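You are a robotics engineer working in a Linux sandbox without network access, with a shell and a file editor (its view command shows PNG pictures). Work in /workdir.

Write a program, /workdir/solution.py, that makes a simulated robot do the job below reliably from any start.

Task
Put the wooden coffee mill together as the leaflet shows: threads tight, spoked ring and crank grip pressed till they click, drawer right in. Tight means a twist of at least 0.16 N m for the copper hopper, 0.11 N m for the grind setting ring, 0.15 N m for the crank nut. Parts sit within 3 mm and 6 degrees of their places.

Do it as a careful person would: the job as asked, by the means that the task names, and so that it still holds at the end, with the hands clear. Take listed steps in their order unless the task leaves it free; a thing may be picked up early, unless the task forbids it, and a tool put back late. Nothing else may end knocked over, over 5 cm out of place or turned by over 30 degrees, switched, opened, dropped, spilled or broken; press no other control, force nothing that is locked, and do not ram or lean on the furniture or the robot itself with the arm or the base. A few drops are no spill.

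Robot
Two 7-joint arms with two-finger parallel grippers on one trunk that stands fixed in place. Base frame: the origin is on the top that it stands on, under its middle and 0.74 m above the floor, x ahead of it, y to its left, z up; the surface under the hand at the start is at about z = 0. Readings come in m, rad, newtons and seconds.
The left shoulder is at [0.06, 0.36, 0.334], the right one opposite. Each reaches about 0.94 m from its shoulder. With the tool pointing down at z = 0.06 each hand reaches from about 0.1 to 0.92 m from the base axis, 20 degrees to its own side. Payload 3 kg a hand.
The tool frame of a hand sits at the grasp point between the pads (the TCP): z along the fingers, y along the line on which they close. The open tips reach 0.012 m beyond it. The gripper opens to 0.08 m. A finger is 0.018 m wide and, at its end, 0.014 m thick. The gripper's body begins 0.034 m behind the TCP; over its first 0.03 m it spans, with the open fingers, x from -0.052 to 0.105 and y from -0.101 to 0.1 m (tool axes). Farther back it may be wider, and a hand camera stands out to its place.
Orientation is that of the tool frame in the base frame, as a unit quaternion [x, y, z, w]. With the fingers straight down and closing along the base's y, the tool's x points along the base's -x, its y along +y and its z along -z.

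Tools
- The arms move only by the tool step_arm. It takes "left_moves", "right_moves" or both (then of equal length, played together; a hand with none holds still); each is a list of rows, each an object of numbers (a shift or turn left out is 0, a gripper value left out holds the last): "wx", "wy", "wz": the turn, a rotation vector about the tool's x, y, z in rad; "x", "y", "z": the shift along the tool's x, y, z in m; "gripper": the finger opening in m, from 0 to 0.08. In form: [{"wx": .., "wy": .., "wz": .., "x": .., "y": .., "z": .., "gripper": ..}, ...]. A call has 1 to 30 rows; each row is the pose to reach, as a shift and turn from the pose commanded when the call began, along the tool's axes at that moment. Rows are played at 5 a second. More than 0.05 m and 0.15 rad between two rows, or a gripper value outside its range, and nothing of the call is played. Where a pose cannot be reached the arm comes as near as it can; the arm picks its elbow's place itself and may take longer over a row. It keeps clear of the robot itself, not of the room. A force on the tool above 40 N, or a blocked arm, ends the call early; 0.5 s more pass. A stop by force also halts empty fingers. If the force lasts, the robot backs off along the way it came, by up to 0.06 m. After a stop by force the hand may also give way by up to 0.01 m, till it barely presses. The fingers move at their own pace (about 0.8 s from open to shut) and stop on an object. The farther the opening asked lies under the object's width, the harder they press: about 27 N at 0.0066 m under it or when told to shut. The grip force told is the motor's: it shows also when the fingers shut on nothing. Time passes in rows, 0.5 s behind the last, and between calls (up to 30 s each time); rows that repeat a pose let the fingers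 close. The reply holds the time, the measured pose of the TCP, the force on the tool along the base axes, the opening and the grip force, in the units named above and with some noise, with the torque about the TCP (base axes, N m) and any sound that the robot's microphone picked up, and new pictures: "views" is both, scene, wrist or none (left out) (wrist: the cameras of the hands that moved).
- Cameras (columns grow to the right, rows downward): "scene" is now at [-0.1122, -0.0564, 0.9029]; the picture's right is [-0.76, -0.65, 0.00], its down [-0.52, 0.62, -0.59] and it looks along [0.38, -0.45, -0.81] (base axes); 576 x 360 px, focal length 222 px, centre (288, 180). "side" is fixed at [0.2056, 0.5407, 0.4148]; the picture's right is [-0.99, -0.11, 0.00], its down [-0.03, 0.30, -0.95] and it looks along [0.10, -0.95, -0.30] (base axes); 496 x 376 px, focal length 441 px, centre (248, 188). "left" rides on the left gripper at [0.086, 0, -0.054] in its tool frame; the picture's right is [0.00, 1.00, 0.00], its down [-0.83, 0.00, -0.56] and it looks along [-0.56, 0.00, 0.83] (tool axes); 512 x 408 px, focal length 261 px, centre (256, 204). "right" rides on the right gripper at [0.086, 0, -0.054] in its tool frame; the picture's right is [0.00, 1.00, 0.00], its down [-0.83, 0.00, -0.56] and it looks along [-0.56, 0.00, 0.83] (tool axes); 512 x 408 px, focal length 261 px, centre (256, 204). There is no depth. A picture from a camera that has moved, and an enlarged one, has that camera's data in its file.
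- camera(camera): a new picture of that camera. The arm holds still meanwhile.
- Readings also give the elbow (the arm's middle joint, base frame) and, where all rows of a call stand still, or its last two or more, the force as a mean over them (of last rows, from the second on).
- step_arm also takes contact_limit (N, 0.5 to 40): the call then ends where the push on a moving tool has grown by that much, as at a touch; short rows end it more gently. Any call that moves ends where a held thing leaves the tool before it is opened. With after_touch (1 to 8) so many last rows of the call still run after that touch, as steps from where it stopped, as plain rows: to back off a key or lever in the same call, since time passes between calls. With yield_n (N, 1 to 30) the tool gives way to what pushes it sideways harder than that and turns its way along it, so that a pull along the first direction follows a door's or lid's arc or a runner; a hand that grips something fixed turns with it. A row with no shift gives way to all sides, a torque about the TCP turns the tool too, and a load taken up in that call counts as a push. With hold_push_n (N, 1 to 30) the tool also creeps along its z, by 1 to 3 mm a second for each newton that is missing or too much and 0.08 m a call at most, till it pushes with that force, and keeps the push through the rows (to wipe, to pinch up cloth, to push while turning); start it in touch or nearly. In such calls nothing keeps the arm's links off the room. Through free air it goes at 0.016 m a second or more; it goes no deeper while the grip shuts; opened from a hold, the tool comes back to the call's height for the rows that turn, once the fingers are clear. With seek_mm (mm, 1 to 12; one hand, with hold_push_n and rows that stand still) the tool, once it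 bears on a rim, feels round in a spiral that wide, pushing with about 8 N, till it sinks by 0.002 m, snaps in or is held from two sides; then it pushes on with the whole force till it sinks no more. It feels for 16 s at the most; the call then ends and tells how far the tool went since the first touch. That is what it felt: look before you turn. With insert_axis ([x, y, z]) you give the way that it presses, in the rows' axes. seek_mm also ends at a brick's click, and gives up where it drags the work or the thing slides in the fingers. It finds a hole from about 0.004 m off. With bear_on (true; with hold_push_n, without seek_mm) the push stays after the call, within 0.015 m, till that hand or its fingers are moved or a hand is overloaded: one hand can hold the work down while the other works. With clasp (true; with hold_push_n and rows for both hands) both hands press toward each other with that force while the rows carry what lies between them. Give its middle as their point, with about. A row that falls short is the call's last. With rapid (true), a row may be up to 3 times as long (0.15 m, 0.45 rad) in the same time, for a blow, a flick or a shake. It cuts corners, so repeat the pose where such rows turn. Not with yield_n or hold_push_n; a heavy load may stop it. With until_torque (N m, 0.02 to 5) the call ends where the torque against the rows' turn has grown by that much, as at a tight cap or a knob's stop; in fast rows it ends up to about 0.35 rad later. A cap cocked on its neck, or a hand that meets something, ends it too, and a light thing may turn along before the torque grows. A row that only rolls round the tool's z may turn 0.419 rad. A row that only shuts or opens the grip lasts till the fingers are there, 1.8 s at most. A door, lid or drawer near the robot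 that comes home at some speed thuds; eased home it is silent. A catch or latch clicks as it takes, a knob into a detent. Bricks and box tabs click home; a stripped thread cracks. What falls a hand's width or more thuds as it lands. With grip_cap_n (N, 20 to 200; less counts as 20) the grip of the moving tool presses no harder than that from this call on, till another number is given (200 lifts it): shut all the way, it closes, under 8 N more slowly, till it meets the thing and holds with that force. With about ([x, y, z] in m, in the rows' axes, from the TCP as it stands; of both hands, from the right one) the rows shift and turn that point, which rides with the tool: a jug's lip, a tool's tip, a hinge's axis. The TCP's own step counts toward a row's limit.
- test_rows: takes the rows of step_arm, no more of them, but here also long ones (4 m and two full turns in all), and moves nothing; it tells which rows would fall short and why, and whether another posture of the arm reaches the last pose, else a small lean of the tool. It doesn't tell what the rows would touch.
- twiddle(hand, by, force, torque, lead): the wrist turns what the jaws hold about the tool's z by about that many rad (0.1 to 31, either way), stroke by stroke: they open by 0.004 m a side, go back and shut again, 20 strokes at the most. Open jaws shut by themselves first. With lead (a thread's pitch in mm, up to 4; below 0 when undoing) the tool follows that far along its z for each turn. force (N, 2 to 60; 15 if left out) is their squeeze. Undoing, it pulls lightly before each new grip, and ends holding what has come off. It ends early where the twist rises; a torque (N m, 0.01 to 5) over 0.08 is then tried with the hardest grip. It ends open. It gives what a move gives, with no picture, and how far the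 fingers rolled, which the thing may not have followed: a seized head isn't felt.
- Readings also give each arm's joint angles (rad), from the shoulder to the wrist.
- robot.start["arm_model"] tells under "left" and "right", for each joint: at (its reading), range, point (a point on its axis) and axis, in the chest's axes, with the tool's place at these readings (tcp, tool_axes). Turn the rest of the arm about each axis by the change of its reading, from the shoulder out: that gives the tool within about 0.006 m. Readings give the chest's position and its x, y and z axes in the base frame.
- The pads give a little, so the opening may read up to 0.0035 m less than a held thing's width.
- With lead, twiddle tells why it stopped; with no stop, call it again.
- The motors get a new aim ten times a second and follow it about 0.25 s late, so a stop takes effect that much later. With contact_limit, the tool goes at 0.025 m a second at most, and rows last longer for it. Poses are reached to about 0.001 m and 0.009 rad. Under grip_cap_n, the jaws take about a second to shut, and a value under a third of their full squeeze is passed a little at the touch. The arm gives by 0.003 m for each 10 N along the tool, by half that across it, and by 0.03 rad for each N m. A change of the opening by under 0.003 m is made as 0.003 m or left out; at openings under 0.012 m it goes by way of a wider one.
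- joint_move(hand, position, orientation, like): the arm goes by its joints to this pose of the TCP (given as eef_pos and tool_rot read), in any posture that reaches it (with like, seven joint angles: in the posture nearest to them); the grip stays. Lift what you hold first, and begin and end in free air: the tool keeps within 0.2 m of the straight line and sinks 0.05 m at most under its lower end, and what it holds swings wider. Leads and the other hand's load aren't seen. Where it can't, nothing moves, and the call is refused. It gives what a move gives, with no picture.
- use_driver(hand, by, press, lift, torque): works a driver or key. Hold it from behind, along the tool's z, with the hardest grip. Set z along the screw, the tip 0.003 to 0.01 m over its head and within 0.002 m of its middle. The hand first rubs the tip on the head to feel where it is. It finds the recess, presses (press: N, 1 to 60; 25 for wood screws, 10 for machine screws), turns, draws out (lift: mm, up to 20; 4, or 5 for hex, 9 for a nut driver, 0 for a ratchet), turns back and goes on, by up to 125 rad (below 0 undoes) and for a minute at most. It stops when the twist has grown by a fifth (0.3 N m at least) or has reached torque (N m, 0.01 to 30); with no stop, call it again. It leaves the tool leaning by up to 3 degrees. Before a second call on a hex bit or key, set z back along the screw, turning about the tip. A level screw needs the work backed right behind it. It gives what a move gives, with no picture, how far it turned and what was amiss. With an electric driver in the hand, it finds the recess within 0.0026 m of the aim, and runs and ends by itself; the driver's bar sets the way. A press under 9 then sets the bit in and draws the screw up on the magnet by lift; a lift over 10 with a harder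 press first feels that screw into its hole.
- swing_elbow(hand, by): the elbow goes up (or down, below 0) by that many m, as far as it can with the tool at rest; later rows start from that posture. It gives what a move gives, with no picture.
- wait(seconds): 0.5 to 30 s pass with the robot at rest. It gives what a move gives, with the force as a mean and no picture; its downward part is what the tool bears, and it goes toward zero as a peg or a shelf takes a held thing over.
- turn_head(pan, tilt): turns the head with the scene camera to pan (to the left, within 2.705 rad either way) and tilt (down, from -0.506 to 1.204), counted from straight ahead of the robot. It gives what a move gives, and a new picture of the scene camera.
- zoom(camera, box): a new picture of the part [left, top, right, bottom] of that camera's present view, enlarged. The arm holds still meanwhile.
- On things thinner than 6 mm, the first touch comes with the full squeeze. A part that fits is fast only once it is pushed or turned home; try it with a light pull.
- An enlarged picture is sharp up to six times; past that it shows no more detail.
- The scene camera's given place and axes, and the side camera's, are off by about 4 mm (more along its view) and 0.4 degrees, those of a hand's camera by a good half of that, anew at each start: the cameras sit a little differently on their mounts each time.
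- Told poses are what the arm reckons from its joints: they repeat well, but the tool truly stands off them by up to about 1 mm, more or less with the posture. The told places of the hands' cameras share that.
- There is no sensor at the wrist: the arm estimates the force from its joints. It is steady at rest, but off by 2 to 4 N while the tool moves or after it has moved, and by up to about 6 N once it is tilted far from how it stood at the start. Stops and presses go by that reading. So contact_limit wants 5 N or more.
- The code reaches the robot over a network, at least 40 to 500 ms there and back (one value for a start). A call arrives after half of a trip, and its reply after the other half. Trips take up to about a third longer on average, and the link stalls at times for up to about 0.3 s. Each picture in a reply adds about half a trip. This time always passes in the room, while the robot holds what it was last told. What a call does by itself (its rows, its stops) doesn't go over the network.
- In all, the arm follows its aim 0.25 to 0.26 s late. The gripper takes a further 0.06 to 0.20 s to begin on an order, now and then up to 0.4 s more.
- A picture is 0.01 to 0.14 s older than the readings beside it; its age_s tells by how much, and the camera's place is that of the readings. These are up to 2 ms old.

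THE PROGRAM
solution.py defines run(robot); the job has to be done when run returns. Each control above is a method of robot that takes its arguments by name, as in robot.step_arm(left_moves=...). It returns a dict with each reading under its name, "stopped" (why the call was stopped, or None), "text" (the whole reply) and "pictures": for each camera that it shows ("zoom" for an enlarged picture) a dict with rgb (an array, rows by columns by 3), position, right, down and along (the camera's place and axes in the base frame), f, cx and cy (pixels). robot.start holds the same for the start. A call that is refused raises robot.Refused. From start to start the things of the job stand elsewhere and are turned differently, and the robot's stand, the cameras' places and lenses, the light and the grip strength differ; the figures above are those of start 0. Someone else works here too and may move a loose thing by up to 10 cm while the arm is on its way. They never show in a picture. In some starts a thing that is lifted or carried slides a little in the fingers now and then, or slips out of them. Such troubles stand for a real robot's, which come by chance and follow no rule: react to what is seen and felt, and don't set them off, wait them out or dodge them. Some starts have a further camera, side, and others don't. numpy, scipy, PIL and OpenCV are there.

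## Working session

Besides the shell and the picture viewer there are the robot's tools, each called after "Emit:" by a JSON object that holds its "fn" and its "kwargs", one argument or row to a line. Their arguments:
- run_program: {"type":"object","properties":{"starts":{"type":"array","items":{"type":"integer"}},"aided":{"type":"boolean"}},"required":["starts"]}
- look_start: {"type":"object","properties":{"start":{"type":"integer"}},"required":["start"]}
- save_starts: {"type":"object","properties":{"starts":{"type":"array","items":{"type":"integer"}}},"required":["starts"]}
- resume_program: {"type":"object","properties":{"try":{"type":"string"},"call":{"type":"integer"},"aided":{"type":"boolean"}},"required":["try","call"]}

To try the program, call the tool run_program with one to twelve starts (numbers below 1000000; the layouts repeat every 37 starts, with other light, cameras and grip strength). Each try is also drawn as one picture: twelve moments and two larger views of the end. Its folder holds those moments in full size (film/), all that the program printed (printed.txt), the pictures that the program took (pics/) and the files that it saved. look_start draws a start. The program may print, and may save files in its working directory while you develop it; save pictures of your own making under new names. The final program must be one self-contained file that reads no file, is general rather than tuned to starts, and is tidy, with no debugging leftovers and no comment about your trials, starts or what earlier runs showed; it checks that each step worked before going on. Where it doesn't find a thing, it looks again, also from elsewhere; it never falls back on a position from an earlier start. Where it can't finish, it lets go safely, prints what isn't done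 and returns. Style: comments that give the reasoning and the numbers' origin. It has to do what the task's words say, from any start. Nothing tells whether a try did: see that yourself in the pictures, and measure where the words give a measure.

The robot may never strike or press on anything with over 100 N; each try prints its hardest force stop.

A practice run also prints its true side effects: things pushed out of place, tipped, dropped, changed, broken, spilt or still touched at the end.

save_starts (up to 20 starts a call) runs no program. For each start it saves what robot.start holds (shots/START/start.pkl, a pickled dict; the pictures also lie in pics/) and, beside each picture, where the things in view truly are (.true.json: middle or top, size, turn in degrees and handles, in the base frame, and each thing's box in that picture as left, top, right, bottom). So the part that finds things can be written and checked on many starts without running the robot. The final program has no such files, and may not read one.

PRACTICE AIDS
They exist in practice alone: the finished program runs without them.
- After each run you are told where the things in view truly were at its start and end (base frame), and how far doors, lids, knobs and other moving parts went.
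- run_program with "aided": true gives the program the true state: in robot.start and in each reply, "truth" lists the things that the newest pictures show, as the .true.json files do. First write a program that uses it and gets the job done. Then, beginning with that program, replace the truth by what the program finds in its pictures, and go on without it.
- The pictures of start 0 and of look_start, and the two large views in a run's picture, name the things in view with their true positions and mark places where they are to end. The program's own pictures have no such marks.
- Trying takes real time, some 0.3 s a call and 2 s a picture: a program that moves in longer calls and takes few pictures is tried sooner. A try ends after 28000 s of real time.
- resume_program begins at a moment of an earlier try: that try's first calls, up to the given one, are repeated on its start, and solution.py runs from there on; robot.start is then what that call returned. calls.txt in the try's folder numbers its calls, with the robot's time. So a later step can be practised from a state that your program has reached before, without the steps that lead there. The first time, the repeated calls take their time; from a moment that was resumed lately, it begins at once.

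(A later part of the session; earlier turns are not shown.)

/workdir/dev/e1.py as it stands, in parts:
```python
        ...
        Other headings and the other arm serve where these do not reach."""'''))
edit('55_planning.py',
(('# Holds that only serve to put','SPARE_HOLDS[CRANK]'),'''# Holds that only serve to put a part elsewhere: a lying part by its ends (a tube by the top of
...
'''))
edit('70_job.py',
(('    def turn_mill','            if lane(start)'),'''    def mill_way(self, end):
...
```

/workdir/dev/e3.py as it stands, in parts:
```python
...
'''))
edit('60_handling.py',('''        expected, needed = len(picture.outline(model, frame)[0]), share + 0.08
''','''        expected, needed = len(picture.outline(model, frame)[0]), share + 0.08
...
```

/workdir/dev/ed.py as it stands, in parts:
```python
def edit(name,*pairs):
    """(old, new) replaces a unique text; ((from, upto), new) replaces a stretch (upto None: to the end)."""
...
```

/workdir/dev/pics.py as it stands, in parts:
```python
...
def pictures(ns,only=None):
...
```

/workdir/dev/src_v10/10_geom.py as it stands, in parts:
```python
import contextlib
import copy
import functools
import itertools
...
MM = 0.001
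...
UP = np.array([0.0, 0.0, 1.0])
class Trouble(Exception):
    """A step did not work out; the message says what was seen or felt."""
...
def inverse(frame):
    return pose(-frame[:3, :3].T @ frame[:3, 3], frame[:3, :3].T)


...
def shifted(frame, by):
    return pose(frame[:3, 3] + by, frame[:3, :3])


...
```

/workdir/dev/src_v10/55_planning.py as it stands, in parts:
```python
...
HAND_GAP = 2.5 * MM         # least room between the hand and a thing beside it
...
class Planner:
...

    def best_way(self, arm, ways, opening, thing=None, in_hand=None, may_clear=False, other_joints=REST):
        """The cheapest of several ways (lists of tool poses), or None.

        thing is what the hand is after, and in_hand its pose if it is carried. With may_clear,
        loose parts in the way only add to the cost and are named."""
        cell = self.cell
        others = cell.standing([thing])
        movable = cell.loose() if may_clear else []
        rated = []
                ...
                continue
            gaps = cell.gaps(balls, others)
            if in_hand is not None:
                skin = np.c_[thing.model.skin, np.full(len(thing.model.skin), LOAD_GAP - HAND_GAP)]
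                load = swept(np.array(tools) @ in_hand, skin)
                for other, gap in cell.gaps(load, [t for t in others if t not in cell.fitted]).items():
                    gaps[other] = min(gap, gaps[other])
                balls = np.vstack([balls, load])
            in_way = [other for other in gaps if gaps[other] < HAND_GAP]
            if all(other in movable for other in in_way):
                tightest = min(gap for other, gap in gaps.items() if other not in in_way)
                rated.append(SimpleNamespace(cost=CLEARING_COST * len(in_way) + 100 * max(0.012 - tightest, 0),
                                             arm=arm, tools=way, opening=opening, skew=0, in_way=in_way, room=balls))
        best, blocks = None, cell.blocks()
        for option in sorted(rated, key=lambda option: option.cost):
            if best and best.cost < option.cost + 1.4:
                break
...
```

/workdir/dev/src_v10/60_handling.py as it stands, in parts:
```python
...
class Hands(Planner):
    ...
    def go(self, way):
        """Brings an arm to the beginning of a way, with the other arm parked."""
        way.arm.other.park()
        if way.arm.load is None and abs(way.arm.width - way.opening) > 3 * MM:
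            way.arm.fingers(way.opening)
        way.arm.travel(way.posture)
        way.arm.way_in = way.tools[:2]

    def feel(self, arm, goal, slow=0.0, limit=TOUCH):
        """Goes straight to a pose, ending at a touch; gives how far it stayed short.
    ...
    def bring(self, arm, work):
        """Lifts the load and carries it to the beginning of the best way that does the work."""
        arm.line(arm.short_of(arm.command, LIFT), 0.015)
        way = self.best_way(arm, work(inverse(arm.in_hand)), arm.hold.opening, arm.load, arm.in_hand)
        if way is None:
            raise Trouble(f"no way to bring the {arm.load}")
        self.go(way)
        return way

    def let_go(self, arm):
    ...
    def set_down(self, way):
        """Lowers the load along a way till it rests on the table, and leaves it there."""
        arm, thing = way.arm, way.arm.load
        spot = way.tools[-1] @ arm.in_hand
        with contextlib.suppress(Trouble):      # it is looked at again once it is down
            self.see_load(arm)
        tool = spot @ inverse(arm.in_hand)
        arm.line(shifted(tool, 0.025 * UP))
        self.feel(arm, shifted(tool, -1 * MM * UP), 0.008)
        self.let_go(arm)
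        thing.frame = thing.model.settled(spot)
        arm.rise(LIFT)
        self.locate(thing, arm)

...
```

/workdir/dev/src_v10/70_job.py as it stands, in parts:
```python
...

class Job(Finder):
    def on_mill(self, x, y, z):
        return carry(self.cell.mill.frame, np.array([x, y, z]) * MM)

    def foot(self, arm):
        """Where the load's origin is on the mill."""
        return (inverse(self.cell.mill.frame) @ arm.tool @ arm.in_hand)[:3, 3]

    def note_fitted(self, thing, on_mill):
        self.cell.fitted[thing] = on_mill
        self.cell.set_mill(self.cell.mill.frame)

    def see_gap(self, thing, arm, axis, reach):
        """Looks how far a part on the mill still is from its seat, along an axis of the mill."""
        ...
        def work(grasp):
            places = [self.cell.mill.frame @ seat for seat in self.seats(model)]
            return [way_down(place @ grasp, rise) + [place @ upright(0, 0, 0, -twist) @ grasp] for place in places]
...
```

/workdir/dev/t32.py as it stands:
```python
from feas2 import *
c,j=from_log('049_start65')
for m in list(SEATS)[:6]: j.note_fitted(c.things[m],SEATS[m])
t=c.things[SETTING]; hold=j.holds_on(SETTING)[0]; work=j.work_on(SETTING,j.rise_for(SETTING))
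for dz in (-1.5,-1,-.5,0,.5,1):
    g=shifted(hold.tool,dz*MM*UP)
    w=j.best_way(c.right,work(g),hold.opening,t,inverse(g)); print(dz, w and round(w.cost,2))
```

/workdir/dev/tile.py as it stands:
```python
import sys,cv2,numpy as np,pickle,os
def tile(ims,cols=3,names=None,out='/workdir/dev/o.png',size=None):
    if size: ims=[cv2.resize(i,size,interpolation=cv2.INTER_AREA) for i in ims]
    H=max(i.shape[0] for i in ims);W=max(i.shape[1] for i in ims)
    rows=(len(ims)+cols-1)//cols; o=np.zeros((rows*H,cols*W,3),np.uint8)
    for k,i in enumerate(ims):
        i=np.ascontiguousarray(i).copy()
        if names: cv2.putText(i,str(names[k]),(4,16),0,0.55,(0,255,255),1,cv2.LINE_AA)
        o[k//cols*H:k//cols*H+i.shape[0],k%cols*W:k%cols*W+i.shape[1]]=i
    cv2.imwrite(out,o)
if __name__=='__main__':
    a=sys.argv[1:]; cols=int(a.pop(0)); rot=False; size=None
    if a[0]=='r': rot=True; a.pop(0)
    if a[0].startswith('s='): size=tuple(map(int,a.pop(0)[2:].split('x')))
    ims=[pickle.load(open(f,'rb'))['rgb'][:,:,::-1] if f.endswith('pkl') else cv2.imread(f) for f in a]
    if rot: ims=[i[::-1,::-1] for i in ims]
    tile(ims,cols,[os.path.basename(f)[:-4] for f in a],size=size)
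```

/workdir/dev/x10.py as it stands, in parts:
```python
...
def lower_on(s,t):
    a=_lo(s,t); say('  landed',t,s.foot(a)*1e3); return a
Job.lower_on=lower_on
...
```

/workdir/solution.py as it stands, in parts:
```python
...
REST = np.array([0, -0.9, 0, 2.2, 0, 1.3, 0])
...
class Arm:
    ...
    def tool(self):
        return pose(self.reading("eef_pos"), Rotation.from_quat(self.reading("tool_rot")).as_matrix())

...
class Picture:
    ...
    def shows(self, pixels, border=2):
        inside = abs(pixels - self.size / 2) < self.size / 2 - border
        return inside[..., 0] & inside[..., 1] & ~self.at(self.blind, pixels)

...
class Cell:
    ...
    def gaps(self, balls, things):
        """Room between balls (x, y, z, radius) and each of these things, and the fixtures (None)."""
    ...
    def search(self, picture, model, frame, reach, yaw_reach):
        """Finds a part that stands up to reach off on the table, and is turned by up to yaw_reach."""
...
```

```bash
cd /workdir; python3 - <<'E'
import sys; sys.path.insert(0,'dev'); from ed import edit
edit('55_planning.py',
('''    def best_way(self, arm, ways, opening, thing=None, in_hand=None, may_clear=False, other_joints=REST):''',
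'''    def best_way(self, arm, ways, opening, thing=None, in_hand=None, may_clear=False, other_joints=REST,
                 least=HAND_GAP):'''),
('''if gaps[other] < HAND_GAP]''','''if gaps[other] < least]'''))
edit('60_handling.py',
('''        way = self.best_way(arm, work(inverse(arm.in_hand)), arm.hold.opening, arm.load, arm.in_hand)
        if way is None:
            raise Trouble(f"no way to bring the {arm.load}")
        self.go(way)
        return way
''','''        # The grasp may be a millimetre or so off the planned one, which uses up that much of the room.
        for least in (HAND_GAP, HAND_GAP - 1.5 * MM):
            way = self.best_way(arm, work(inverse(arm.in_hand)), arm.hold.opening, arm.load, arm.in_hand, least=least)
            if way:
                self.go(way)
                return way
        raise Trouble(f"no way to bring the {arm.load}")
'''),
('''        self.feel(arm, shifted(tool, -1 * MM * UP), 0.008)
''','''        self.feel(arm, tool, 0.008)
'''))
edit('70_job.py',
('''class Job(Finder):
    def on_mill''','''class Job(Finder):
    def __init__(self, cell):
        super().__init__(cell)
        self.square = None      # how the shaft's square is turned against the mill

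    def on_mill'''),
('''    def foot(self, arm):
        """Where the load's origin is on the mill."""
        return (inverse(self.cell.mill.frame) @ arm.tool @ arm.in_hand)[:3, 3]

''',''))
edit('10_geom.py',
('''import contextlib
import copy
''','''"""Puts the wooden coffee mill together as the leaflet shows.

The parts are found by their tints and placed by laying their shapes on the edges in the
pictures. A planner picks the arm and the hold for each, and first clears away what stands in
the hand's way. Every part is looked at in the fingers and lowered by touch; threads are turned
till the twist rises and catches pressed till they click. A step that goes wrong is tried again
after a new look at the table.
"""
import contextlib
import copy
'''))
s=open('dev/x10.py').read()
s=s.replace("s.foot(a)*1e3","(inverse(s.cell.mill.frame)@a.tool@a.in_hand)[:3,3]*1e3"); open('dev/x10.py','w').write(s)
E
sh dev/build.sh; cat > dev/lint.py <<'E'
import ast,re,collections
src=open('/workdir/solution.py').read(); tree=ast.parse(src)
uses=collections.Counter()
for n in ast.walk(tree):
    if isinstance(n,ast.Name) and isinstance(n.ctx,ast.Load): uses[n.id]+=1
    if isinstance(n,ast.Attribute) and isinstance(n.ctx,ast.Load): uses[n.attr]+=1
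for n in ast.walk(tree):
    if isinstance(n,(ast.FunctionDef,ast.ClassDef)) and not uses[n.name] and not n.name.startswith('__'): print('unused def',n.name)
    if isinstance(n,(ast.Import,ast.ImportFrom)):
        for a in n.names:
            if not uses[(a.asname or a.name)]: print('unused import',a.name)
    if isinstance(n,ast.Attribute) and isinstance(n.ctx,ast.Store) and not uses[n.attr]: print('unused attr',n.attr,n.lineno)
    if isinstance(n,ast.FunctionDef):
        loads={x.id for x in ast.walk(n) if isinstance(x,ast.Name) and isinstance(x.ctx,ast.Load)}
        for x in ast.walk(n):
            if isinstance(x,ast.Name) and isinstance(x.ctx,ast.Store) and x.id not in loads and x.id!='_': print('unused local',n.name,x.id,x.lineno)
        for a in n.args.args:
            if a.arg not in loads and a.arg!='self': print('unused arg',n.name,a.arg)
for n in tree.body:
    if isinstance(n,ast.Assign):
        for x in ast.walk(n):
            if isinstance(x,ast.Name) and isinstance(x.ctx,ast.Store) and not uses[x.id]: print('unused const',x.id)
print('long',[(k+1,len(l)) for k,l in enumerate(src.split('\n')) if len(l)>120]); print(len(src.split('\n')),'lines')
for k,l in enumerate(src.split('\n')):
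    if re.search(r'\b(run \d|start \d|trial|debug|TODO|earlier|test|truth|aided|open\()',l): print(k+1,l.strip())
E
python3 dev/lint.py; grep -n "print(" solution.py
```

```text
unused arg edges eye
unused arg edges eye
unused arg hits eye
long []
2787 lines
491 # What the controller keeps the hands out of round an arm's base, as found with test_rows: a post
1852 trials = (self.best_grasp(arm, thing, frame, hold, False) for arm, hold in pairs)
1853 return any(trial and trial.cost - trial.hold.cost < 3.5 for trial in trials)
2091 They differ from those of the earlier looks (point, heading) at that place."""
2092 earlier = [heading for place, heading in looks if norm(place - point) < 0.04]
2093 headings = np.array([yaw for yaw in YAWS if all(abs(wrap(yaw - other)) > 70 * DEG for other in earlier)])
2612:            print("A catch sits in its place and bears the full push, but its click was not heard.")
2764:                print(f"Trouble: {trouble}. Trying again.")
2776:            print("The coffee mill is put together.")
2779:            print(f"Giving up: {trouble}. Not done: {left}.")
```

```bash
cd /workdir; python3 - <<'E'
import sys; sys.path.insert(0,'dev'); from ed import edit
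edit('30_arm.py',('''# What the controller keeps the hands out of round an arm's base, as found with test_rows: a post
''','''# What the controller keeps the hands out of round an arm's base (test_rows tells where): a post
'''))
E
timeout 100 python3 dev/t32.py | head -2; sh dev/build.sh; rm -rf dev/src_v11; cp -r dev/src dev/src_v11; timeout 200 python3 dev/feas2.py 049_start65 2>&1 | tail -4 | cut -c1-200
```

```text
-1.5 None
-1 None
                                                    ~~~~~~~~~~~~^^
  File "/workdir/dev/src/70_job.py", line 417, in press_ring
    raise Trouble("no hand gets at the spoked ring")
lib.Trouble: no hand gets at the spoked ring
```

Emit:
{"fn": "run_program", "kwargs": {
  "starts": [74,75,76,77,78,79,80,81,82,83,84,85]
}}

```text
start 74: the program ran to its end; ended at 1438 s after 533 calls; force stops 0; side effects: none; picture: runs/051_start74/film.png
truly, at the start (base frame, m): wooden coffee mill middle [0.427, -0.314, 0.04], turned -98.0 degrees; grounds drawer middle [0.175, -0.478, 0.022], turned -62.0 degrees; ring burr middle [0.532, -0.629, 0.01], turned -7.0 degrees; burr shaft middle [0.438, -0.449, 0.066], turned -88.0 degrees; bronze bush middle [0.4, -0.494, 0.009], turned 92.0 degrees; crank spacer middle [0.273, -0.29, 0.004], turned -151.0 degrees; mill crank middle [0.198, -0.234, 0.012], turned -168.0 degrees; copper hopper middle [0.269, -0.365, 0.028], turned -86.0 degrees; spoked bearing ring middle [0.42, -0.131, 0.01], turned -140.0 degrees; grind setting ring middle [0.342, -0.204, 0.01], turned -88.0 degrees; crank nut middle [0.584, -0.047, 0.009], turned 166.0 degrees; crank grip middle [0.217, -0.172, 0.014], turned -129.0 degrees; mesh filter middle [0.44, 0.05, 0.032], turned -90.0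 degrees; leaflet middle [0.614, -0.315, 0.133], turned -90.0 degrees; leaflet middle [0.624, 0.235, 0.133], turned -90.0 degrees; shaft holder middle [0.44, -0.484, 0.014], turned -88.0 degrees
truly, at the end (base frame, m): wooden coffee mill middle [0.428, -0.314, 0.04], turned -101.0 degrees; grounds drawer middle [0.407, -0.31, 0.032], turned -101.0 degrees; ring burr middle [0.428, -0.314, 0.08], turned -89.0 degrees; burr shaft middle [0.428, -0.314, 0.121], turned -110.0 degrees; bronze bush middle [0.427, -0.314, 0.136], turned -30.0 degrees; crank spacer middle [0.427, -0.314, 0.156], turned 105.0 degrees; mill crank middle [0.42, -0.35, 0.172], turned -101.0 degrees; copper hopper middle [0.428, -0.314, 0.097], turned -149.0 degrees; spoked bearing ring middle [0.427, -0.314, 0.13], turned -38.0 degrees; grind setting ring middle [0.427, -0.314, 0.142], turned 154.0 degrees; crank nut middle [0.427, -0.315, 0.181], turned -4.0 degrees; crank grip middle [0.413, -0.386, 0.189], turned 92.0 degrees
Trouble: the spoked ring has sprung out of its catch. Trying again.
The coffee mill is put together.

start 75: the program ran to its end; ended at 1468 s after 548 calls; force stops 0; side effects: none; picture: runs/051_start75/film.png
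truly, at the start (base frame, m): wooden coffee mill middle [0.411, -0.108, 0.04], turned -89.0 degrees; grounds drawer middle [0.213, -0.389, 0.022], turned 155.0 degrees; ring burr middle [0.165, 0.09, 0.01], turned 79.0 degrees; burr shaft middle [0.42, -0.283, 0.066], turned -81.0 degrees; bronze bush middle [0.311, -0.271, 0.012], turned -23.0 degrees; crank spacer middle [0.358, 0.145, 0.004], turned -128.0 degrees; mill crank middle [0.253, -0.072, 0.012], turned 67.0 degrees; copper hopper middle [0.267, -0.172, 0.028], turned 11.0 degrees; spoked bearing ring middle [0.552, 0.115, 0.01], turned -7.0 degrees; grind setting ring middle [0.389, 0.06, 0.01], turned 7.0 degrees; crank nut middle [0.399, -0.006, 0.009], turned -137.0 degrees; crank grip middle [0.301, 0.032, 0.014], turned 40.0 degrees; shaft holder middle [0.425, -0.318, 0.014], turned -81.0 degrees; mesh filter middle [0.44, 0.25, 0.032], turned -90.0 degrees; leaflet middle [0.61, -0.173, 0.133], turned -85.0 degrees; leaflet middle [0.624, 0.435, 0.133], turned -90.0 degrees
truly, at the end (base frame, m): wooden coffee mill middle [0.411, -0.109, 0.04], turned -95.0 degrees; grounds drawer middle [0.39, -0.108, 0.032], turned -95.0 degrees; ring burr middle [0.411, -0.11, 0.08], turned 103.0 degrees; burr shaft middle [0.411, -0.11, 0.121], turned -104.0 degrees; bronze bush middle [0.411, -0.109, 0.136], turned -138.0 degrees; crank spacer middle [0.411, -0.109, 0.156], turned -163.0 degrees; mill crank middle [0.408, -0.145, 0.173], turned -94.0 degrees; copper hopper middle [0.411, -0.109, 0.097], turned -41.0 degrees; spoked bearing ring middle [0.411, -0.109, 0.13], turned 137.0 degrees; grind setting ring middle [0.411, -0.109, 0.142], turned -106.0 degrees; crank nut middle [0.411, -0.11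, 0.18], turned -141.0 degrees; crank grip middle [0.405, -0.181, 0.19], turned -27.0 degrees
The coffee mill is put together.

start 76: the program ran to its end; ended at 1406 s after 524 calls; force stops 0; side effects: none; picture: runs/051_start76/film.png
truly, at the start (base frame, m): wooden coffee mill middle [0.427, -0.321, 0.04], turned -94.0 degrees; grounds drawer middle [0.208, -0.535, 0.022], turned 137.0 degrees; ring burr middle [0.209, -0.368, 0.01], turned 57.0 degrees; burr shaft middle [0.394, -0.45, 0.066], turned -99.0 degrees; bronze bush middle [0.483, -0.431, 0.012], turned 82.0 degrees; crank spacer middle [0.362, -0.218, 0.004], turned 109.0 degrees; mill crank middle [0.202, -0.235, 0.012], turned 139.0 degrees; copper hopper middle [0.451, -0.189, 0.028], turned -101.0 degrees; spoked bearing ring middle [0.43, -0.06, 0.01], turned 58.0 degrees; grind setting ring middle [0.287, -0.208, 0.01], turned -37.0 degrees; crank nut middle [0.34, -0.065, 0.009], turned -110.0 degrees; crank grip middle [0.248, -0.11, 0.014], turned 8.0 degrees; leaflet middle [0.622, -0.29, 0.133], turned -89.0 degrees; mesh filter middle [0.44, 0.05, 0.032], turned -90.0 degrees; teal dripper middle [0.31, 0.039, 0.033], turned -90.0 degrees; shaft holder middle [0.389, -0.485, 0.014], turned -99.0 degrees
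truly, at the end (base frame, m): wooden coffee mill middle [0.426, -0.321, 0.04], turned -97.0 degrees; grounds drawer middle [0.405, -0.319, 0.032], turned -97.0 degrees; ring burr middle [0.426, -0.322, 0.08], turned -25.0 degrees; burr shaft middle [0.426, -0.322, 0.121], turned -107.0 degrees; crank spacer middle [0.425, -0.322, 0.156], turned 148.0 degrees; mill crank middle [0.421, -0.358, 0.172], turned -98.0 degrees; copper hopper middle [0.426, -0.321, 0.097], turned 119.0 degrees; spoked bearing ring middle [0.426, -0.321, 0.13], turned 124.0 degrees; grind setting ring middle [0.426, -0.321, 0.142], turned -149.0 degrees; crank nut middle [0.425, -0.322, 0.18], turned 1.0 degrees; crank grip middle [0.416, -0.394, 0.189], turned 23.0 degrees
The coffee mill is put together.

start 77: the program ran to its end; ended at 1334 s after 528 calls; force stops 0; side effects: none; picture: runs/051_start77/film.png
truly, at the start (base frame, m): wooden coffee mill middle [0.423, -0.133, 0.04], turned -91.0 degrees; grounds drawer middle [0.288, -0.41, 0.022], turned 168.0 degrees; ring burr middle [0.102, -0.19, 0.01], turned -41.0 degrees; burr shaft middle [0.431, -0.3, 0.066], turned -89.0 degrees; bronze bush middle [0.262, -0.236, 0.012], turned -160.0 degrees; crank spacer middle [0.317, -0.221, 0.004], turned -138.0 degrees; mill crank middle [0.252, 0.01, 0.012], turned 62.0 degrees; copper hopper middle [0.218, -0.117, 0.028], turned 55.0 degrees; spoked bearing ring middle [0.418, 0.107, 0.01], turned -141.0 degrees; grind setting ring middle [0.299, -0.097, 0.01], turned -91.0 degrees; crank nut middle [0.395, -0.01, 0.009], turned 109.0 degrees; crank grip middle [0.326, 0.115, 0.014], turned -128.0 degrees; leaflet middle [0.614, -0.078, 0.133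], turned -89.0 degrees; shaft holder middle [0.432, -0.335, 0.014], turned -89.0 degrees; mesh filter middle [0.44, 0.25, 0.032], turned -90.0 degrees
truly, at the end (base frame, m): wooden coffee mill middle [0.424, -0.132, 0.04], turned -94.0 degrees; grounds drawer middle [0.403, -0.13, 0.032], turned -94.0 degrees; ring burr middle [0.424, -0.132, 0.08], turned 9.0 degrees; burr shaft middle [0.424, -0.132, 0.121], turned -103.0 degrees; bronze bush middle [0.424, -0.132, 0.136], turned 84.0 degrees; crank spacer middle [0.424, -0.132, 0.156], turned -113.0 degrees; mill crank middle [0.421, -0.169, 0.172], turned -95.0 degrees; copper hopper middle [0.424, -0.132, 0.097], turned -51.0 degrees; spoked bearing ring middle [0.424, -0.132, 0.13], turned 64.0 degrees; grind setting ring middle [0.424, -0.132, 0.142], turned 48.0 degrees; crank nut middle [0.423, -0.133, 0.181], turned -69.0 degrees; crank grip middle [0.417, -0.205, 0.189], turned 68.0 degrees
Trouble: the drawer is not where it was. Trying again.
The coffee mill is put together.

start 78: the program ran to its end; ended at 1287 s after 535 calls; force stops 0; side effects: none; picture: runs/051_start78/film.png
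truly, at the start (base frame, m): wooden coffee mill middle [0.415, -0.118, 0.04], turned -92.0 degrees; grounds drawer middle [0.246, -0.389, 0.022], turned 118.0 degrees; ring burr middle [0.185, -0.151, 0.01], turned -165.0 degrees; burr shaft middle [0.425, -0.281, 0.066], turned -129.0 degrees; bronze bush middle [0.309, -0.174, 0.012], turned -45.0 degrees; crank spacer middle [0.161, 0.107, 0.004], turned 131.0 degrees; mill crank middle [0.253, 0.062, 0.012], turned 179.0 degrees; copper hopper middle [0.43, 0.007, 0.028], turned -170.0 degrees; spoked bearing ring middle [0.435, 0.11, 0.01], turned -58.0 degrees; grind setting ring middle [0.269, -0.016, 0.01], turned 168.0 degrees; crank nut middle [0.12, -0.158, 0.009], turned 124.0 degrees; crank grip middle [0.286, 0.12, 0.014], turned 117.0 degrees; shaft holder middle [0.404, -0.308, 0.014], turned -129.0 degrees; leaflet middle [0.616, -0.134, 0.133], turned -92.0 degrees; mesh filter middle [0.44, 0.25, 0.032], turned -90.0 degrees
truly, at the end (base frame, m): wooden coffee mill middle [0.415, -0.117, 0.04], turned -98.0 degrees; grounds drawer middle [0.394, -0.115, 0.032], turned -97.0 degrees; ring burr middle [0.415, -0.118, 0.08], turned -23.0 degrees; burr shaft middle [0.415, -0.118, 0.121], turned 165.0 degrees; bronze bush middle [0.415, -0.118, 0.136], turned -131.0 degrees; crank spacer middle [0.415, -0.118, 0.156], turned -153.0 degrees; mill crank middle [0.41, -0.154, 0.172], turned -98.0 degrees; copper hopper middle [0.415, -0.117, 0.097], turned -139.0 degrees; spoked bearing ring middle [0.415, -0.117, 0.13], turned 129.0 degrees; grind setting ring middle [0.415, -0.117, 0.142], turned 55.0 degrees; crank nut middle [0.415, -0.118, 0.181], turned -109.0 degrees; crank grip middle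 [0.405, -0.189, 0.189], turned -138.0 degrees
The coffee mill is put together.

start 79: the program ran to its end; ended at 1346 s after 560 calls; force stops 0; side effects: none; picture: runs/051_start79/film.png
truly, at the start (base frame, m): wooden coffee mill middle [0.43, -0.422, 0.04], turned -81.0 degrees; grounds drawer middle [0.197, -0.573, 0.022], turned -70.0 degrees; ring burr middle [0.158, -0.451, 0.01], turned 66.0 degrees; burr shaft middle [0.365, -0.546, 0.066], turned -81.0 degrees; bronze bush middle [0.333, -0.607, 0.012], turned 2.0 degrees; crank spacer middle [0.27, -0.198, 0.004], turned 86.0 degrees; mill crank middle [0.22, -0.3, 0.012], turned 121.0 degrees; copper hopper middle [0.445, -0.247, 0.028], turned -96.0 degrees; spoked bearing ring middle [0.454, -0.161, 0.01], turned 22.0 degrees; grind setting ring middle [0.334, -0.253, 0.01], turned 102.0 degrees; crank nut middle [0.456, -0.55, 0.009], turned -44.0 degrees; crank grip middle [0.223, -0.133, 0.014], turned 118.0 degrees; leaflet middle [0.624, 0.135, 0.133], turned -90.0 degrees; mesh filter middle [0.44, -0.05, 0.032], turned -90.0 degrees; walnut post middle [0.475, 0.13, 0.074], turned -90.0 degrees; leaflet middle [0.624, -0.42, 0.133], turned -90.0 degrees
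truly, at the end (base frame, m): wooden coffee mill middle [0.434, -0.425, 0.04], turned -121.0 degrees; grounds drawer middle [0.416, -0.414, 0.032], turned -121.0 degrees; ring burr middle [0.434, -0.425, 0.08], turned -25.0 degrees; burr shaft middle [0.434, -0.425, 0.121], turned 140.0 degrees; bronze bush middle [0.434, -0.425, 0.136], turned 0.0 degrees; crank spacer middle [0.434, -0.425, 0.156], turned 58.0 degrees; mill crank middle [0.415, -0.456, 0.172], turned -120.0 degrees; copper hopper middle [0.434, -0.425, 0.097], turned 151.0 degrees; spoked bearing ring middle [0.434, -0.425, 0.13], turned -140.0 degrees; grind setting ring middle [0.434, -0.425, 0.142], turned -40.0 degrees; crank nut middle [0.433, -0.425, 0.18], turned -23.0 degrees; crank grip middle [0.397, -0.488, 0.189], turned 137.0 degrees
The coffee mill is put together.

start 80: the program ran to its end; ended at 1410 s after 503 calls; force stops 0; side effects: none; picture: runs/051_start80/film.png
truly, at the start (base frame, m): wooden coffee mill middle [0.41, -0.17, 0.04], turned -90.0 degrees; grounds drawer middle [0.264, -0.414, 0.022], turned 150.0 degrees; ring burr middle [0.284, -0.167, 0.01], turned -28.0 degrees; burr shaft middle [0.425, -0.319, 0.066], turned -100.0 degrees; bronze bush middle [0.513, -0.425, 0.012], turned 180.0 degrees; crank spacer middle [0.177, -0.249, 0.004], turned 9.0 degrees; mill crank middle [0.192, -0.038, 0.012], turned -31.0 degrees; copper hopper middle [0.111, -0.157, 0.028], turned 36.0 degrees; spoked bearing ring middle [0.482, 0.089, 0.01], turned 178.0 degrees; grind setting ring middle [0.431, -0.06, 0.01], turned -28.0 degrees; crank nut middle [0.41, 0.048, 0.009], turned -1.0 degrees; crank grip middle [0.244, 0.038,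 0.014], turned -104.0 degrees; shaft holder middle [0.418, -0.353, 0.014], turned -100.0 degrees; leaflet middle [0.622, -0.179, 0.133], turned -90.0 degrees; mesh filter middle [0.44, 0.2, 0.032], turned -90.0 degrees; teal dripper middle [0.31, 0.189, 0.033], turned -90.0 degrees
truly, at the end (base frame, m): wooden coffee mill middle [0.41, -0.17, 0.04], turned -97.0 degrees; grounds drawer middle [0.389, -0.168, 0.032], turned -97.0 degrees; ring burr middle [0.41, -0.17, 0.08], turned 71.0 degrees; burr shaft middle [0.41, -0.17, 0.121], turned 163.0 degrees; bronze bush middle [0.41, -0.17, 0.136], turned 62.0 degrees; crank spacer middle [0.41, -0.17, 0.156], turned -25.0 degrees; mill crank middle [0.405, -0.206, 0.173], turned -98.0 degrees; copper hopper middle [0.41, -0.17, 0.097], turned -73.0 degrees; spoked bearing ring middle [0.41, -0.17, 0.13], turned 123.0 degrees; grind setting ring middle [0.41, -0.17, 0.142], turned -144.0 degrees; crank nut middle [0.41, -0.17, 0.18], turned -108.0 degrees; crank grip middle [0.4, -0.242, 0.19], turned -162.0 degrees
Trouble: the fingers did not close on the crank spacer. Trying again.
The coffee mill is put together.

start 81: the program ran to its end; ended at 1336 s after 491 calls; force stops 0; side effects: none; picture: runs/051_start81/film.png
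truly, at the start (base frame, m): wooden coffee mill middle [0.377, -0.12, 0.04], turned -100.0 degrees; grounds drawer middle [0.252, -0.293, 0.022], turned -40.0 degrees; ring burr middle [0.115, -0.228, 0.01], turned -132.0 degrees; burr shaft middle [0.431, -0.287, 0.066], turned -90.0 degrees; bronze bush middle [0.374, -0.417, 0.012], turned 106.0 degrees; crank spacer middle [0.172, -0.133, 0.004], turned -176.0 degrees; mill crank middle [0.244, -0.157, 0.012], turned -71.0 degrees; copper hopper middle [0.413, 0.015, 0.028], turned -45.0 degrees; spoked bearing ring middle [0.466, 0.127, 0.01], turned -81.0 degrees; grind setting ring middle [0.254, -0.007, 0.01], turned 98.0 degrees; crank nut middle [0.269, 0.101, 0.009], turned -17.0 degrees; crank grip middle [0.108, -0.019, 0.014], turned 137.0 degrees; shaft holder middle [0.431, -0.322, 0.014], turned -90.0 degrees; leaflet middle [0.624, -0.12, 0.133], turned -90.0 degrees; mesh filter middle [0.44, 0.25, 0.032], turned -90.0 degrees; teal dripper middle [0.31, 0.239, 0.033], turned -90.0 degrees
truly, at the end (base frame, m): wooden coffee mill middle [0.377, -0.121, 0.04], turned -105.0 degrees; grounds drawer middle [0.356, -0.115, 0.032], turned -105.0 degrees; ring burr middle [0.377, -0.121, 0.08], turned -62.0 degrees; burr shaft middle [0.377, -0.121, 0.121], turned 154.0 degrees; bronze bush middle [0.377, -0.121, 0.136], turned -139.0 degrees; crank spacer middle [0.376, -0.121, 0.156], turned 80.0 degrees; mill crank middle [0.367, -0.156, 0.173], turned -106.0 degrees; copper hopper middle [0.377, -0.121, 0.097], turned -82.0 degrees; spoked bearing ring middle [0.377, -0.121, 0.13], turned -86.0 degrees; grind setting ring middle [0.377, -0.121, 0.142], turned -7.0 degrees; crank nut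 middle [0.376, -0.121, 0.18], turned 63.0 degrees; crank grip middle [0.357, -0.191, 0.19], turned -94.0 degrees
Trouble: the fingers did not close on the drawer. Trying again.
The coffee mill is put together.

start 82: the program ran to its end; ended at 1214 s after 509 calls; force stops 0; side effects: none; picture: runs/051_start82/film.png
truly, at the start (base frame, m): wooden coffee mill middle [0.419, -0.117, 0.04], turned -86.0 degrees; grounds drawer middle [0.246, -0.372, 0.022], turned 53.0 degrees; ring burr middle [0.27, -0.203, 0.01], turned -18.0 degrees; burr shaft middle [0.457, -0.237, 0.066], turned -95.0 degrees; bronze bush middle [0.385, -0.239, 0.012], turned -55.0 degrees; crank spacer middle [0.23, 0.072, 0.004], turned -58.0 degrees; mill crank middle [0.228, 0.003, 0.012], turned 163.0 degrees; copper hopper middle [0.48, 0.011, 0.028], turned 89.0 degrees; spoked bearing ring middle [0.455, 0.115, 0.01], turned -80.0 degrees; grind setting ring middle [0.384, 0.002, 0.01], turned 77.0 degrees; crank nut middle [0.248, -0.139, 0.009], turned 110.0 degrees; crank grip middle [0.294, 0.088, 0.014], turned 117.0 degrees; leaflet middle [0.624, -0.12, 0.133], turned -90.0 degrees; mesh filter middle [0.44, 0.25, 0.032], turned -90.0 degrees; shaft holder middle [0.454, -0.272, 0.014], turned -95.0 degrees; teal dripper middle [0.31, 0.239, 0.033], turned -90.0 degrees
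truly, at the end (base frame, m): wooden coffee mill middle [0.42, -0.118, 0.04], turned -90.0 degrees; grounds drawer middle [0.399, -0.118, 0.032], turned -90.0 degrees; ring burr middle [0.42, -0.117, 0.08], turned -89.0 degrees; burr shaft middle [0.42, -0.118, 0.121], turned 172.0 degrees; crank spacer middle [0.42, -0.118, 0.156], turned -52.0 degrees; mill crank middle [0.42, -0.154, 0.173], turned -90.0 degrees; copper hopper middle [0.42, -0.118, 0.097], turned -53.0 degrees; spoked bearing ring middle [0.42, -0.118, 0.13], turned -126.0 degrees; grind setting ring middle [0.42, -0.118, 0.142], turned -29.0 degrees; crank nut middle [0.42, -0.118, 0.18], turned 43.0 degrees; crank grip middle [0.42, -0.19, 0.19], turned 34.0 degrees
Trouble: the bronze bush is not where it was. Trying again.
The coffee mill is put together.

start 83: the program ran to its end; ended at 1436 s after 528 calls; force stops 0; side effects: none; picture: runs/051_start83/film.png
truly, at the start (base frame, m): wooden coffee mill middle [0.42, -0.13, 0.04], turned -94.0 degrees; grounds drawer middle [0.29, -0.451, 0.022], turned -63.0 degrees; ring burr middle [0.31, -0.292, 0.01], turned -6.0 degrees; burr shaft middle [0.445, -0.338, 0.066], turned -82.0 degrees; bronze bush middle [0.318, -0.188, 0.012], turned 20.0 degrees; crank spacer middle [0.39, -0.019, 0.004], turned 94.0 degrees; mill crank middle [0.171, -0.072, 0.012], turned 155.0 degrees; copper hopper middle [0.189, -0.238, 0.028], turned 59.0 degrees; spoked bearing ring middle [0.435, 0.082, 0.01], turned 34.0 degrees; grind setting ring middle [0.285, -0.028, 0.01], turned -7.0 degrees; crank nut middle [0.268, -0.142, 0.009], turned 59.0 degrees; crank grip middle [0.175, 0.021, 0.014], turned -139.0 degrees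; leaflet middle [0.618, -0.156, 0.133], turned -90.0 degrees; shaft holder middle [0.45, -0.373, 0.014], turned -82.0 degrees; mesh filter middle [0.44, 0.2, 0.032], turned -90.0 degrees; leaflet middle [0.624, 0.385, 0.133], turned -90.0 degrees
truly, at the end (base frame, m): wooden coffee mill middle [0.42, -0.13, 0.04], turned -109.0 degrees; grounds drawer middle [0.4, -0.123, 0.032], turned -108.0 degrees; ring burr middle [0.42, -0.13, 0.08], turned -134.0 degrees; burr shaft middle [0.42, -0.13, 0.121], turned -115.0 degrees; bronze bush middle [0.42, -0.13, 0.136], turned 175.0 degrees; crank spacer middle [0.42, -0.13, 0.156], turned 43.0 degrees; mill crank middle [0.409, -0.165, 0.172], turned -108.0 degrees; copper hopper middle [0.42, -0.13, 0.097], turned -142.0 degrees; spoked bearing ring middle [0.42, -0.13, 0.13], turned 85.0 degrees; grind setting ring middle [0.42, -0.13, 0.142], turned -122.0 degrees; crank nut middle [0.42, -0.131, 0.181], turned -118.0 degrees; crank grip middle [0.398, -0.199, 0.189], turned -83.0 degrees
The coffee mill is put together.

start 84: the program ran to its end; ended at 388 s after 280 calls; force stops 0; side effects: none; picture: runs/051_start84/film.png
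truly, at the start (base frame, m): wooden coffee mill middle [0.41, -0.17, 0.04], turned -90.0 degrees; grounds drawer middle [0.244, -0.393, 0.022], turned 127.0 degrees; ring burr middle [0.274, -0.271, 0.01], turned 23.0 degrees; burr shaft middle [0.444, -0.319, 0.066], turned -90.0 degrees; bronze bush middle [0.321, -0.213, 0.012], turned -176.0 degrees; crank spacer middle [0.361, 0.018, 0.004], turned 99.0 degrees; mill crank middle [0.264, 0.022, 0.012], turned -160.0 degrees; copper hopper middle [0.433, -0.034, 0.028], turned -100.0 degrees; spoked bearing ring middle [0.391, 0.086, 0.01], turned 57.0 degrees; grind setting ring middle [0.276, -0.105, 0.01], turned -38.0 degrees; crank nut middle [0.188, -0.182, 0.009], turned 127.0 degrees; crank grip middle [0.252, 0.102, 0.014], turned 129.0 degrees; shaft holder middle [0.444, -0.354, 0.014], turned -90.0 degrees; leaflet middle [0.599, -0.178, 0.133], turned -87.0 degrees; mesh filter middle [0.44, 0.2, 0.032], turned -90.0 degrees
truly, at the end (base frame, m): wooden coffee mill middle [0.407, -0.216, 0.04], turned -92.0 degrees; grounds drawer middle [0.244, -0.393, 0.022], turned 127.0 degrees; ring burr middle [0.274, -0.271, 0.01], turned 23.0 degrees; burr shaft middle [0.444, -0.319, 0.066], turned -90.0 degrees; bronze bush middle [0.321, -0.213, 0.012], turned -176.0 degrees; crank spacer middle [0.361, 0.018, 0.004], turned 99.0 degrees; mill crank middle [0.264, 0.022, 0.012], turned -160.0 degrees; copper hopper middle [0.433, -0.034, 0.028], turned -100.0 degrees; spoked bearing ring middle [0.391, 0.086, 0.01], turned 57.0 degrees; grind setting ring middle [0.276, -0.105, 0.01], turned -38.0 degrees; crank nut middle [0.188, -0.182, 0.009], turned 127.0 degrees; crank grip middle [0.252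, 0.102, 0.014], turned 129.0 degrees
Trouble: the mill is not where it was. Trying again.
Trouble: the mill is not where it was. Trying again.
Trouble: the mill is not where it was. Trying again.
Trouble: the mill is not where it was. Trying again.
Trouble: the mill is not where it was. Trying again.
Trouble: the mill is not where it was. Trying again.
Giving up: the mill is not where it was. Not done: drawer, ring burr, burr shaft, copper hopper, spoked ring, bronze bush, grind setting ring, crank spacer, crank, crank nut, crank grip.

start 85: the program ran to its end; ended at 1765 s after 651 calls; force stops 0; side effects: none; picture: runs/051_start85/film.png
truly, at the start (base frame, m): wooden coffee mill middle [0.429, -0.322, 0.04], turned -91.0 degrees; grounds drawer middle [0.195, -0.543, 0.022], turned -151.0 degrees; ring burr middle [0.244, -0.287, 0.01], turned 20.0 degrees; burr shaft middle [0.36, -0.481, 0.066], turned -73.0 degrees; bronze bush middle [0.475, -0.54, 0.009], turned -109.0 degrees; crank spacer middle [0.269, -0.393, 0.004], turned 178.0 degrees; mill crank middle [0.188, -0.169, 0.012], turned 116.0 degrees; copper hopper middle [0.434, -0.186, 0.028], turned -148.0 degrees; spoked bearing ring middle [0.441, -0.074, 0.01], turned 140.0 degrees; grind setting ring middle [0.318, -0.286, 0.01], turned -87.0 degrees; crank nut middle [0.324, -0.107, 0.009], turned 81.0 degrees; crank grip middle [0.29, -0.052, 0.014], turned -63.0 degrees; shaft holder middle [0.37, -0.514, 0.014], turned -73.0 degrees; mesh filter middle [0.44, 0.05, 0.032], turned -90.0 degrees; leaflet middle [0.624, 0.235, 0.133], turned -90.0 degrees; leaflet middle [0.621, -0.336, 0.133], turned -89.0 degrees
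truly, at the end (base frame, m): wooden coffee mill middle [0.431, -0.322, 0.04], turned -96.0 degrees; grounds drawer middle [0.409, -0.321, 0.032], turned -96.0 degrees; ring burr middle [0.43, -0.323, 0.08], turned 4.0 degrees; burr shaft middle [0.43, -0.323, 0.121], turned -106.0 degrees; bronze bush middle [0.43, -0.322, 0.136], turned -136.0 degrees; crank spacer middle [0.43, -0.322, 0.156], turned 79.0 degrees; mill crank middle [0.427, -0.359, 0.173], turned -96.0 degrees; copper hopper middle [0.431, -0.322, 0.097], turned 122.0 degrees; spoked bearing ring middle [0.431, -0.322, 0.13], turned -103.0 degrees; grind setting ring middle [0.431, -0.322, 0.142], turned -77.0 degrees; crank nut middle [0.431, -0.323, 0.18], turned -34.0 degrees; crank grip middle [0.424, -0.395, 0.189], turned 64.0 degrees
Trouble: the crank does not go down to its place. Trying again.
The coffee mill is put together.
```

```bash
cd /workdir; awk '{print $1,$2,$4}' runs/051_start84/calls.txt | sed -n 1,90p | tr '\n' ';'; ls runs/051_start84/pics | grep png | head -60 | tr '\n' ' '
```

```text
1 2.9 joint_move;2 4.1 joint_move;3 5.8 joint_move;4 8.0 joint_move;5 9.4 turn_head;6 11.5 zoom;7 11.9 zoom;8 12.3 zoom;9 12.6 zoom;10 13.0 zoom;11 13.4 zoom;12 13.8 zoom;13 14.1 zoom;14 14.5 zoom;15 37.6 step_arm;16 38.8 wait;17 39.1 zoom;18 39.5 zoom;19 41.5 step_arm;20 42.7 wait;21 43.0 zoom;22 43.4 zoom;23 45.6 joint_move;24 47.0 joint_move;25 48.2 wait;26 48.5 zoom;27 50.9 joint_move;28 53.5 joint_move;29 55.9 joint_move;30 58.3 joint_move;31 59.5 wait;32 59.8 zoom;33 61.6 zoom;34 65.2 joint_move;35 68.4 joint_move;36 71.1 joint_move;37 73.0 joint_move;38 74.2 joint_move;39 75.5 wait;40 75.8 zoom;41 77.6 zoom;42 79.5 zoom;43 80.2 zoom;44 81.9 joint_move;45 84.0 joint_move;46 85.9 joint_move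;47 88.7 joint_move;48 90.7 joint_move;49 92.0 wait;50 92.2 zoom;51 94.3 zoom;52 97.5 joint_move;53 98.7 wait;54 99.0 zoom;55 104.8 joint_move;56 106.6 joint_move;57 108.8 joint_move;58 110.2 turn_head;59 110.6 zoom;60 111.0 zoom;61 111.3 zoom;62 111.7 zoom;63 112.1 zoom;64 112.5 zoom;65 112.8 zoom;66 113.2 zoom;67 113.6 zoom;68 113.9 zoom;69 114.3 zoom;70 114.7 zoom;71 117.9 step_arm;72 119.2 wait;73 119.4 zoom;74 119.8 zoom;75 121.0 step_arm;76 122.3 wait;77 122.5 zoom;78 123.0 zoom;79 125.6 joint_move;80 126.8 joint_move;81 128.0 wait;82 128.3 zoom;83 129.8 zoom;84 131.6 zoom;85 132.2 zoom;86 135.3 joint_move;87 136.6 wait;88 136.8 zoom;89 139.7 zoom;90 143.8 joint_move;000_left.png 000_right.png 000_scene.png 000_side.png 007_scene.png 008_zoom.png 009_zoom.png 010_zoom.png 011_zoom.png 012_zoom.png 013_zoom.png 014_zoom.png 015_zoom.png 016_zoom.png 021_zoom.png 022_zoom.png 026_zoom.png 027_zoom.png 032_zoom.png 040_zoom.png 041_zoom.png 050_zoom.png 051_zoom.png 053_zoom.png 054_zoom.png 063_zoom.png 064_zoom.png 068_zoom.png 074_scene.png 075_zoom.png 076_zoom.png 077_zoom.png 078_zoom.png 079_zoom.png 080_zoom.png 081_zoom.png 082_zoom.png 083_zoom.png 084_zoom.png 085_zoom.png 086_zoom.png 090_zoom.png 091_zoom.png 094_zoom.png 095_zoom.png 100_zoom.png 101_zoom.png 102_zoom.png 103_zoom.png 107_zoom.png 108_zoom.png 112_zoom.png 118_scene.png 119_zoom.png 120_zoom.png 121_zoom.png 122_zoom.png 123_zoom.png 124_zoom.png 125_zoom.png 
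```

View /workdir/runs/051_start84/film.png

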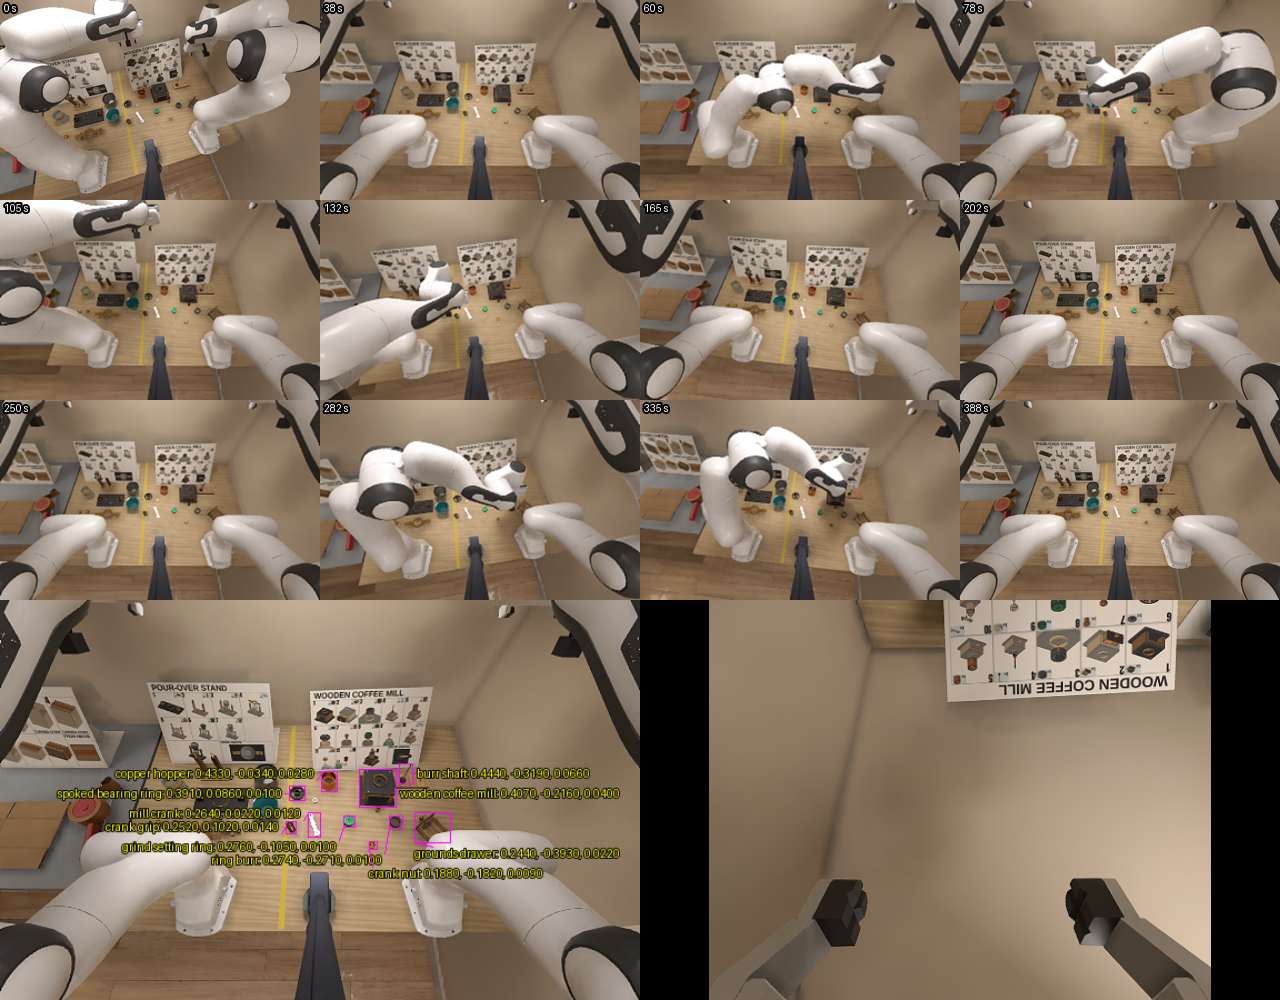

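```bash
cd /workdir/runs/051_start84/pics; python3 /workdir/dev/tile.py 3 032_zoom.png 040_zoom.png 063_zoom.png 068_zoom.png 007_scene.png 074_scene.png; ls /workdir/dev/o.png
```

```text
/workdir/dev/o.png
```

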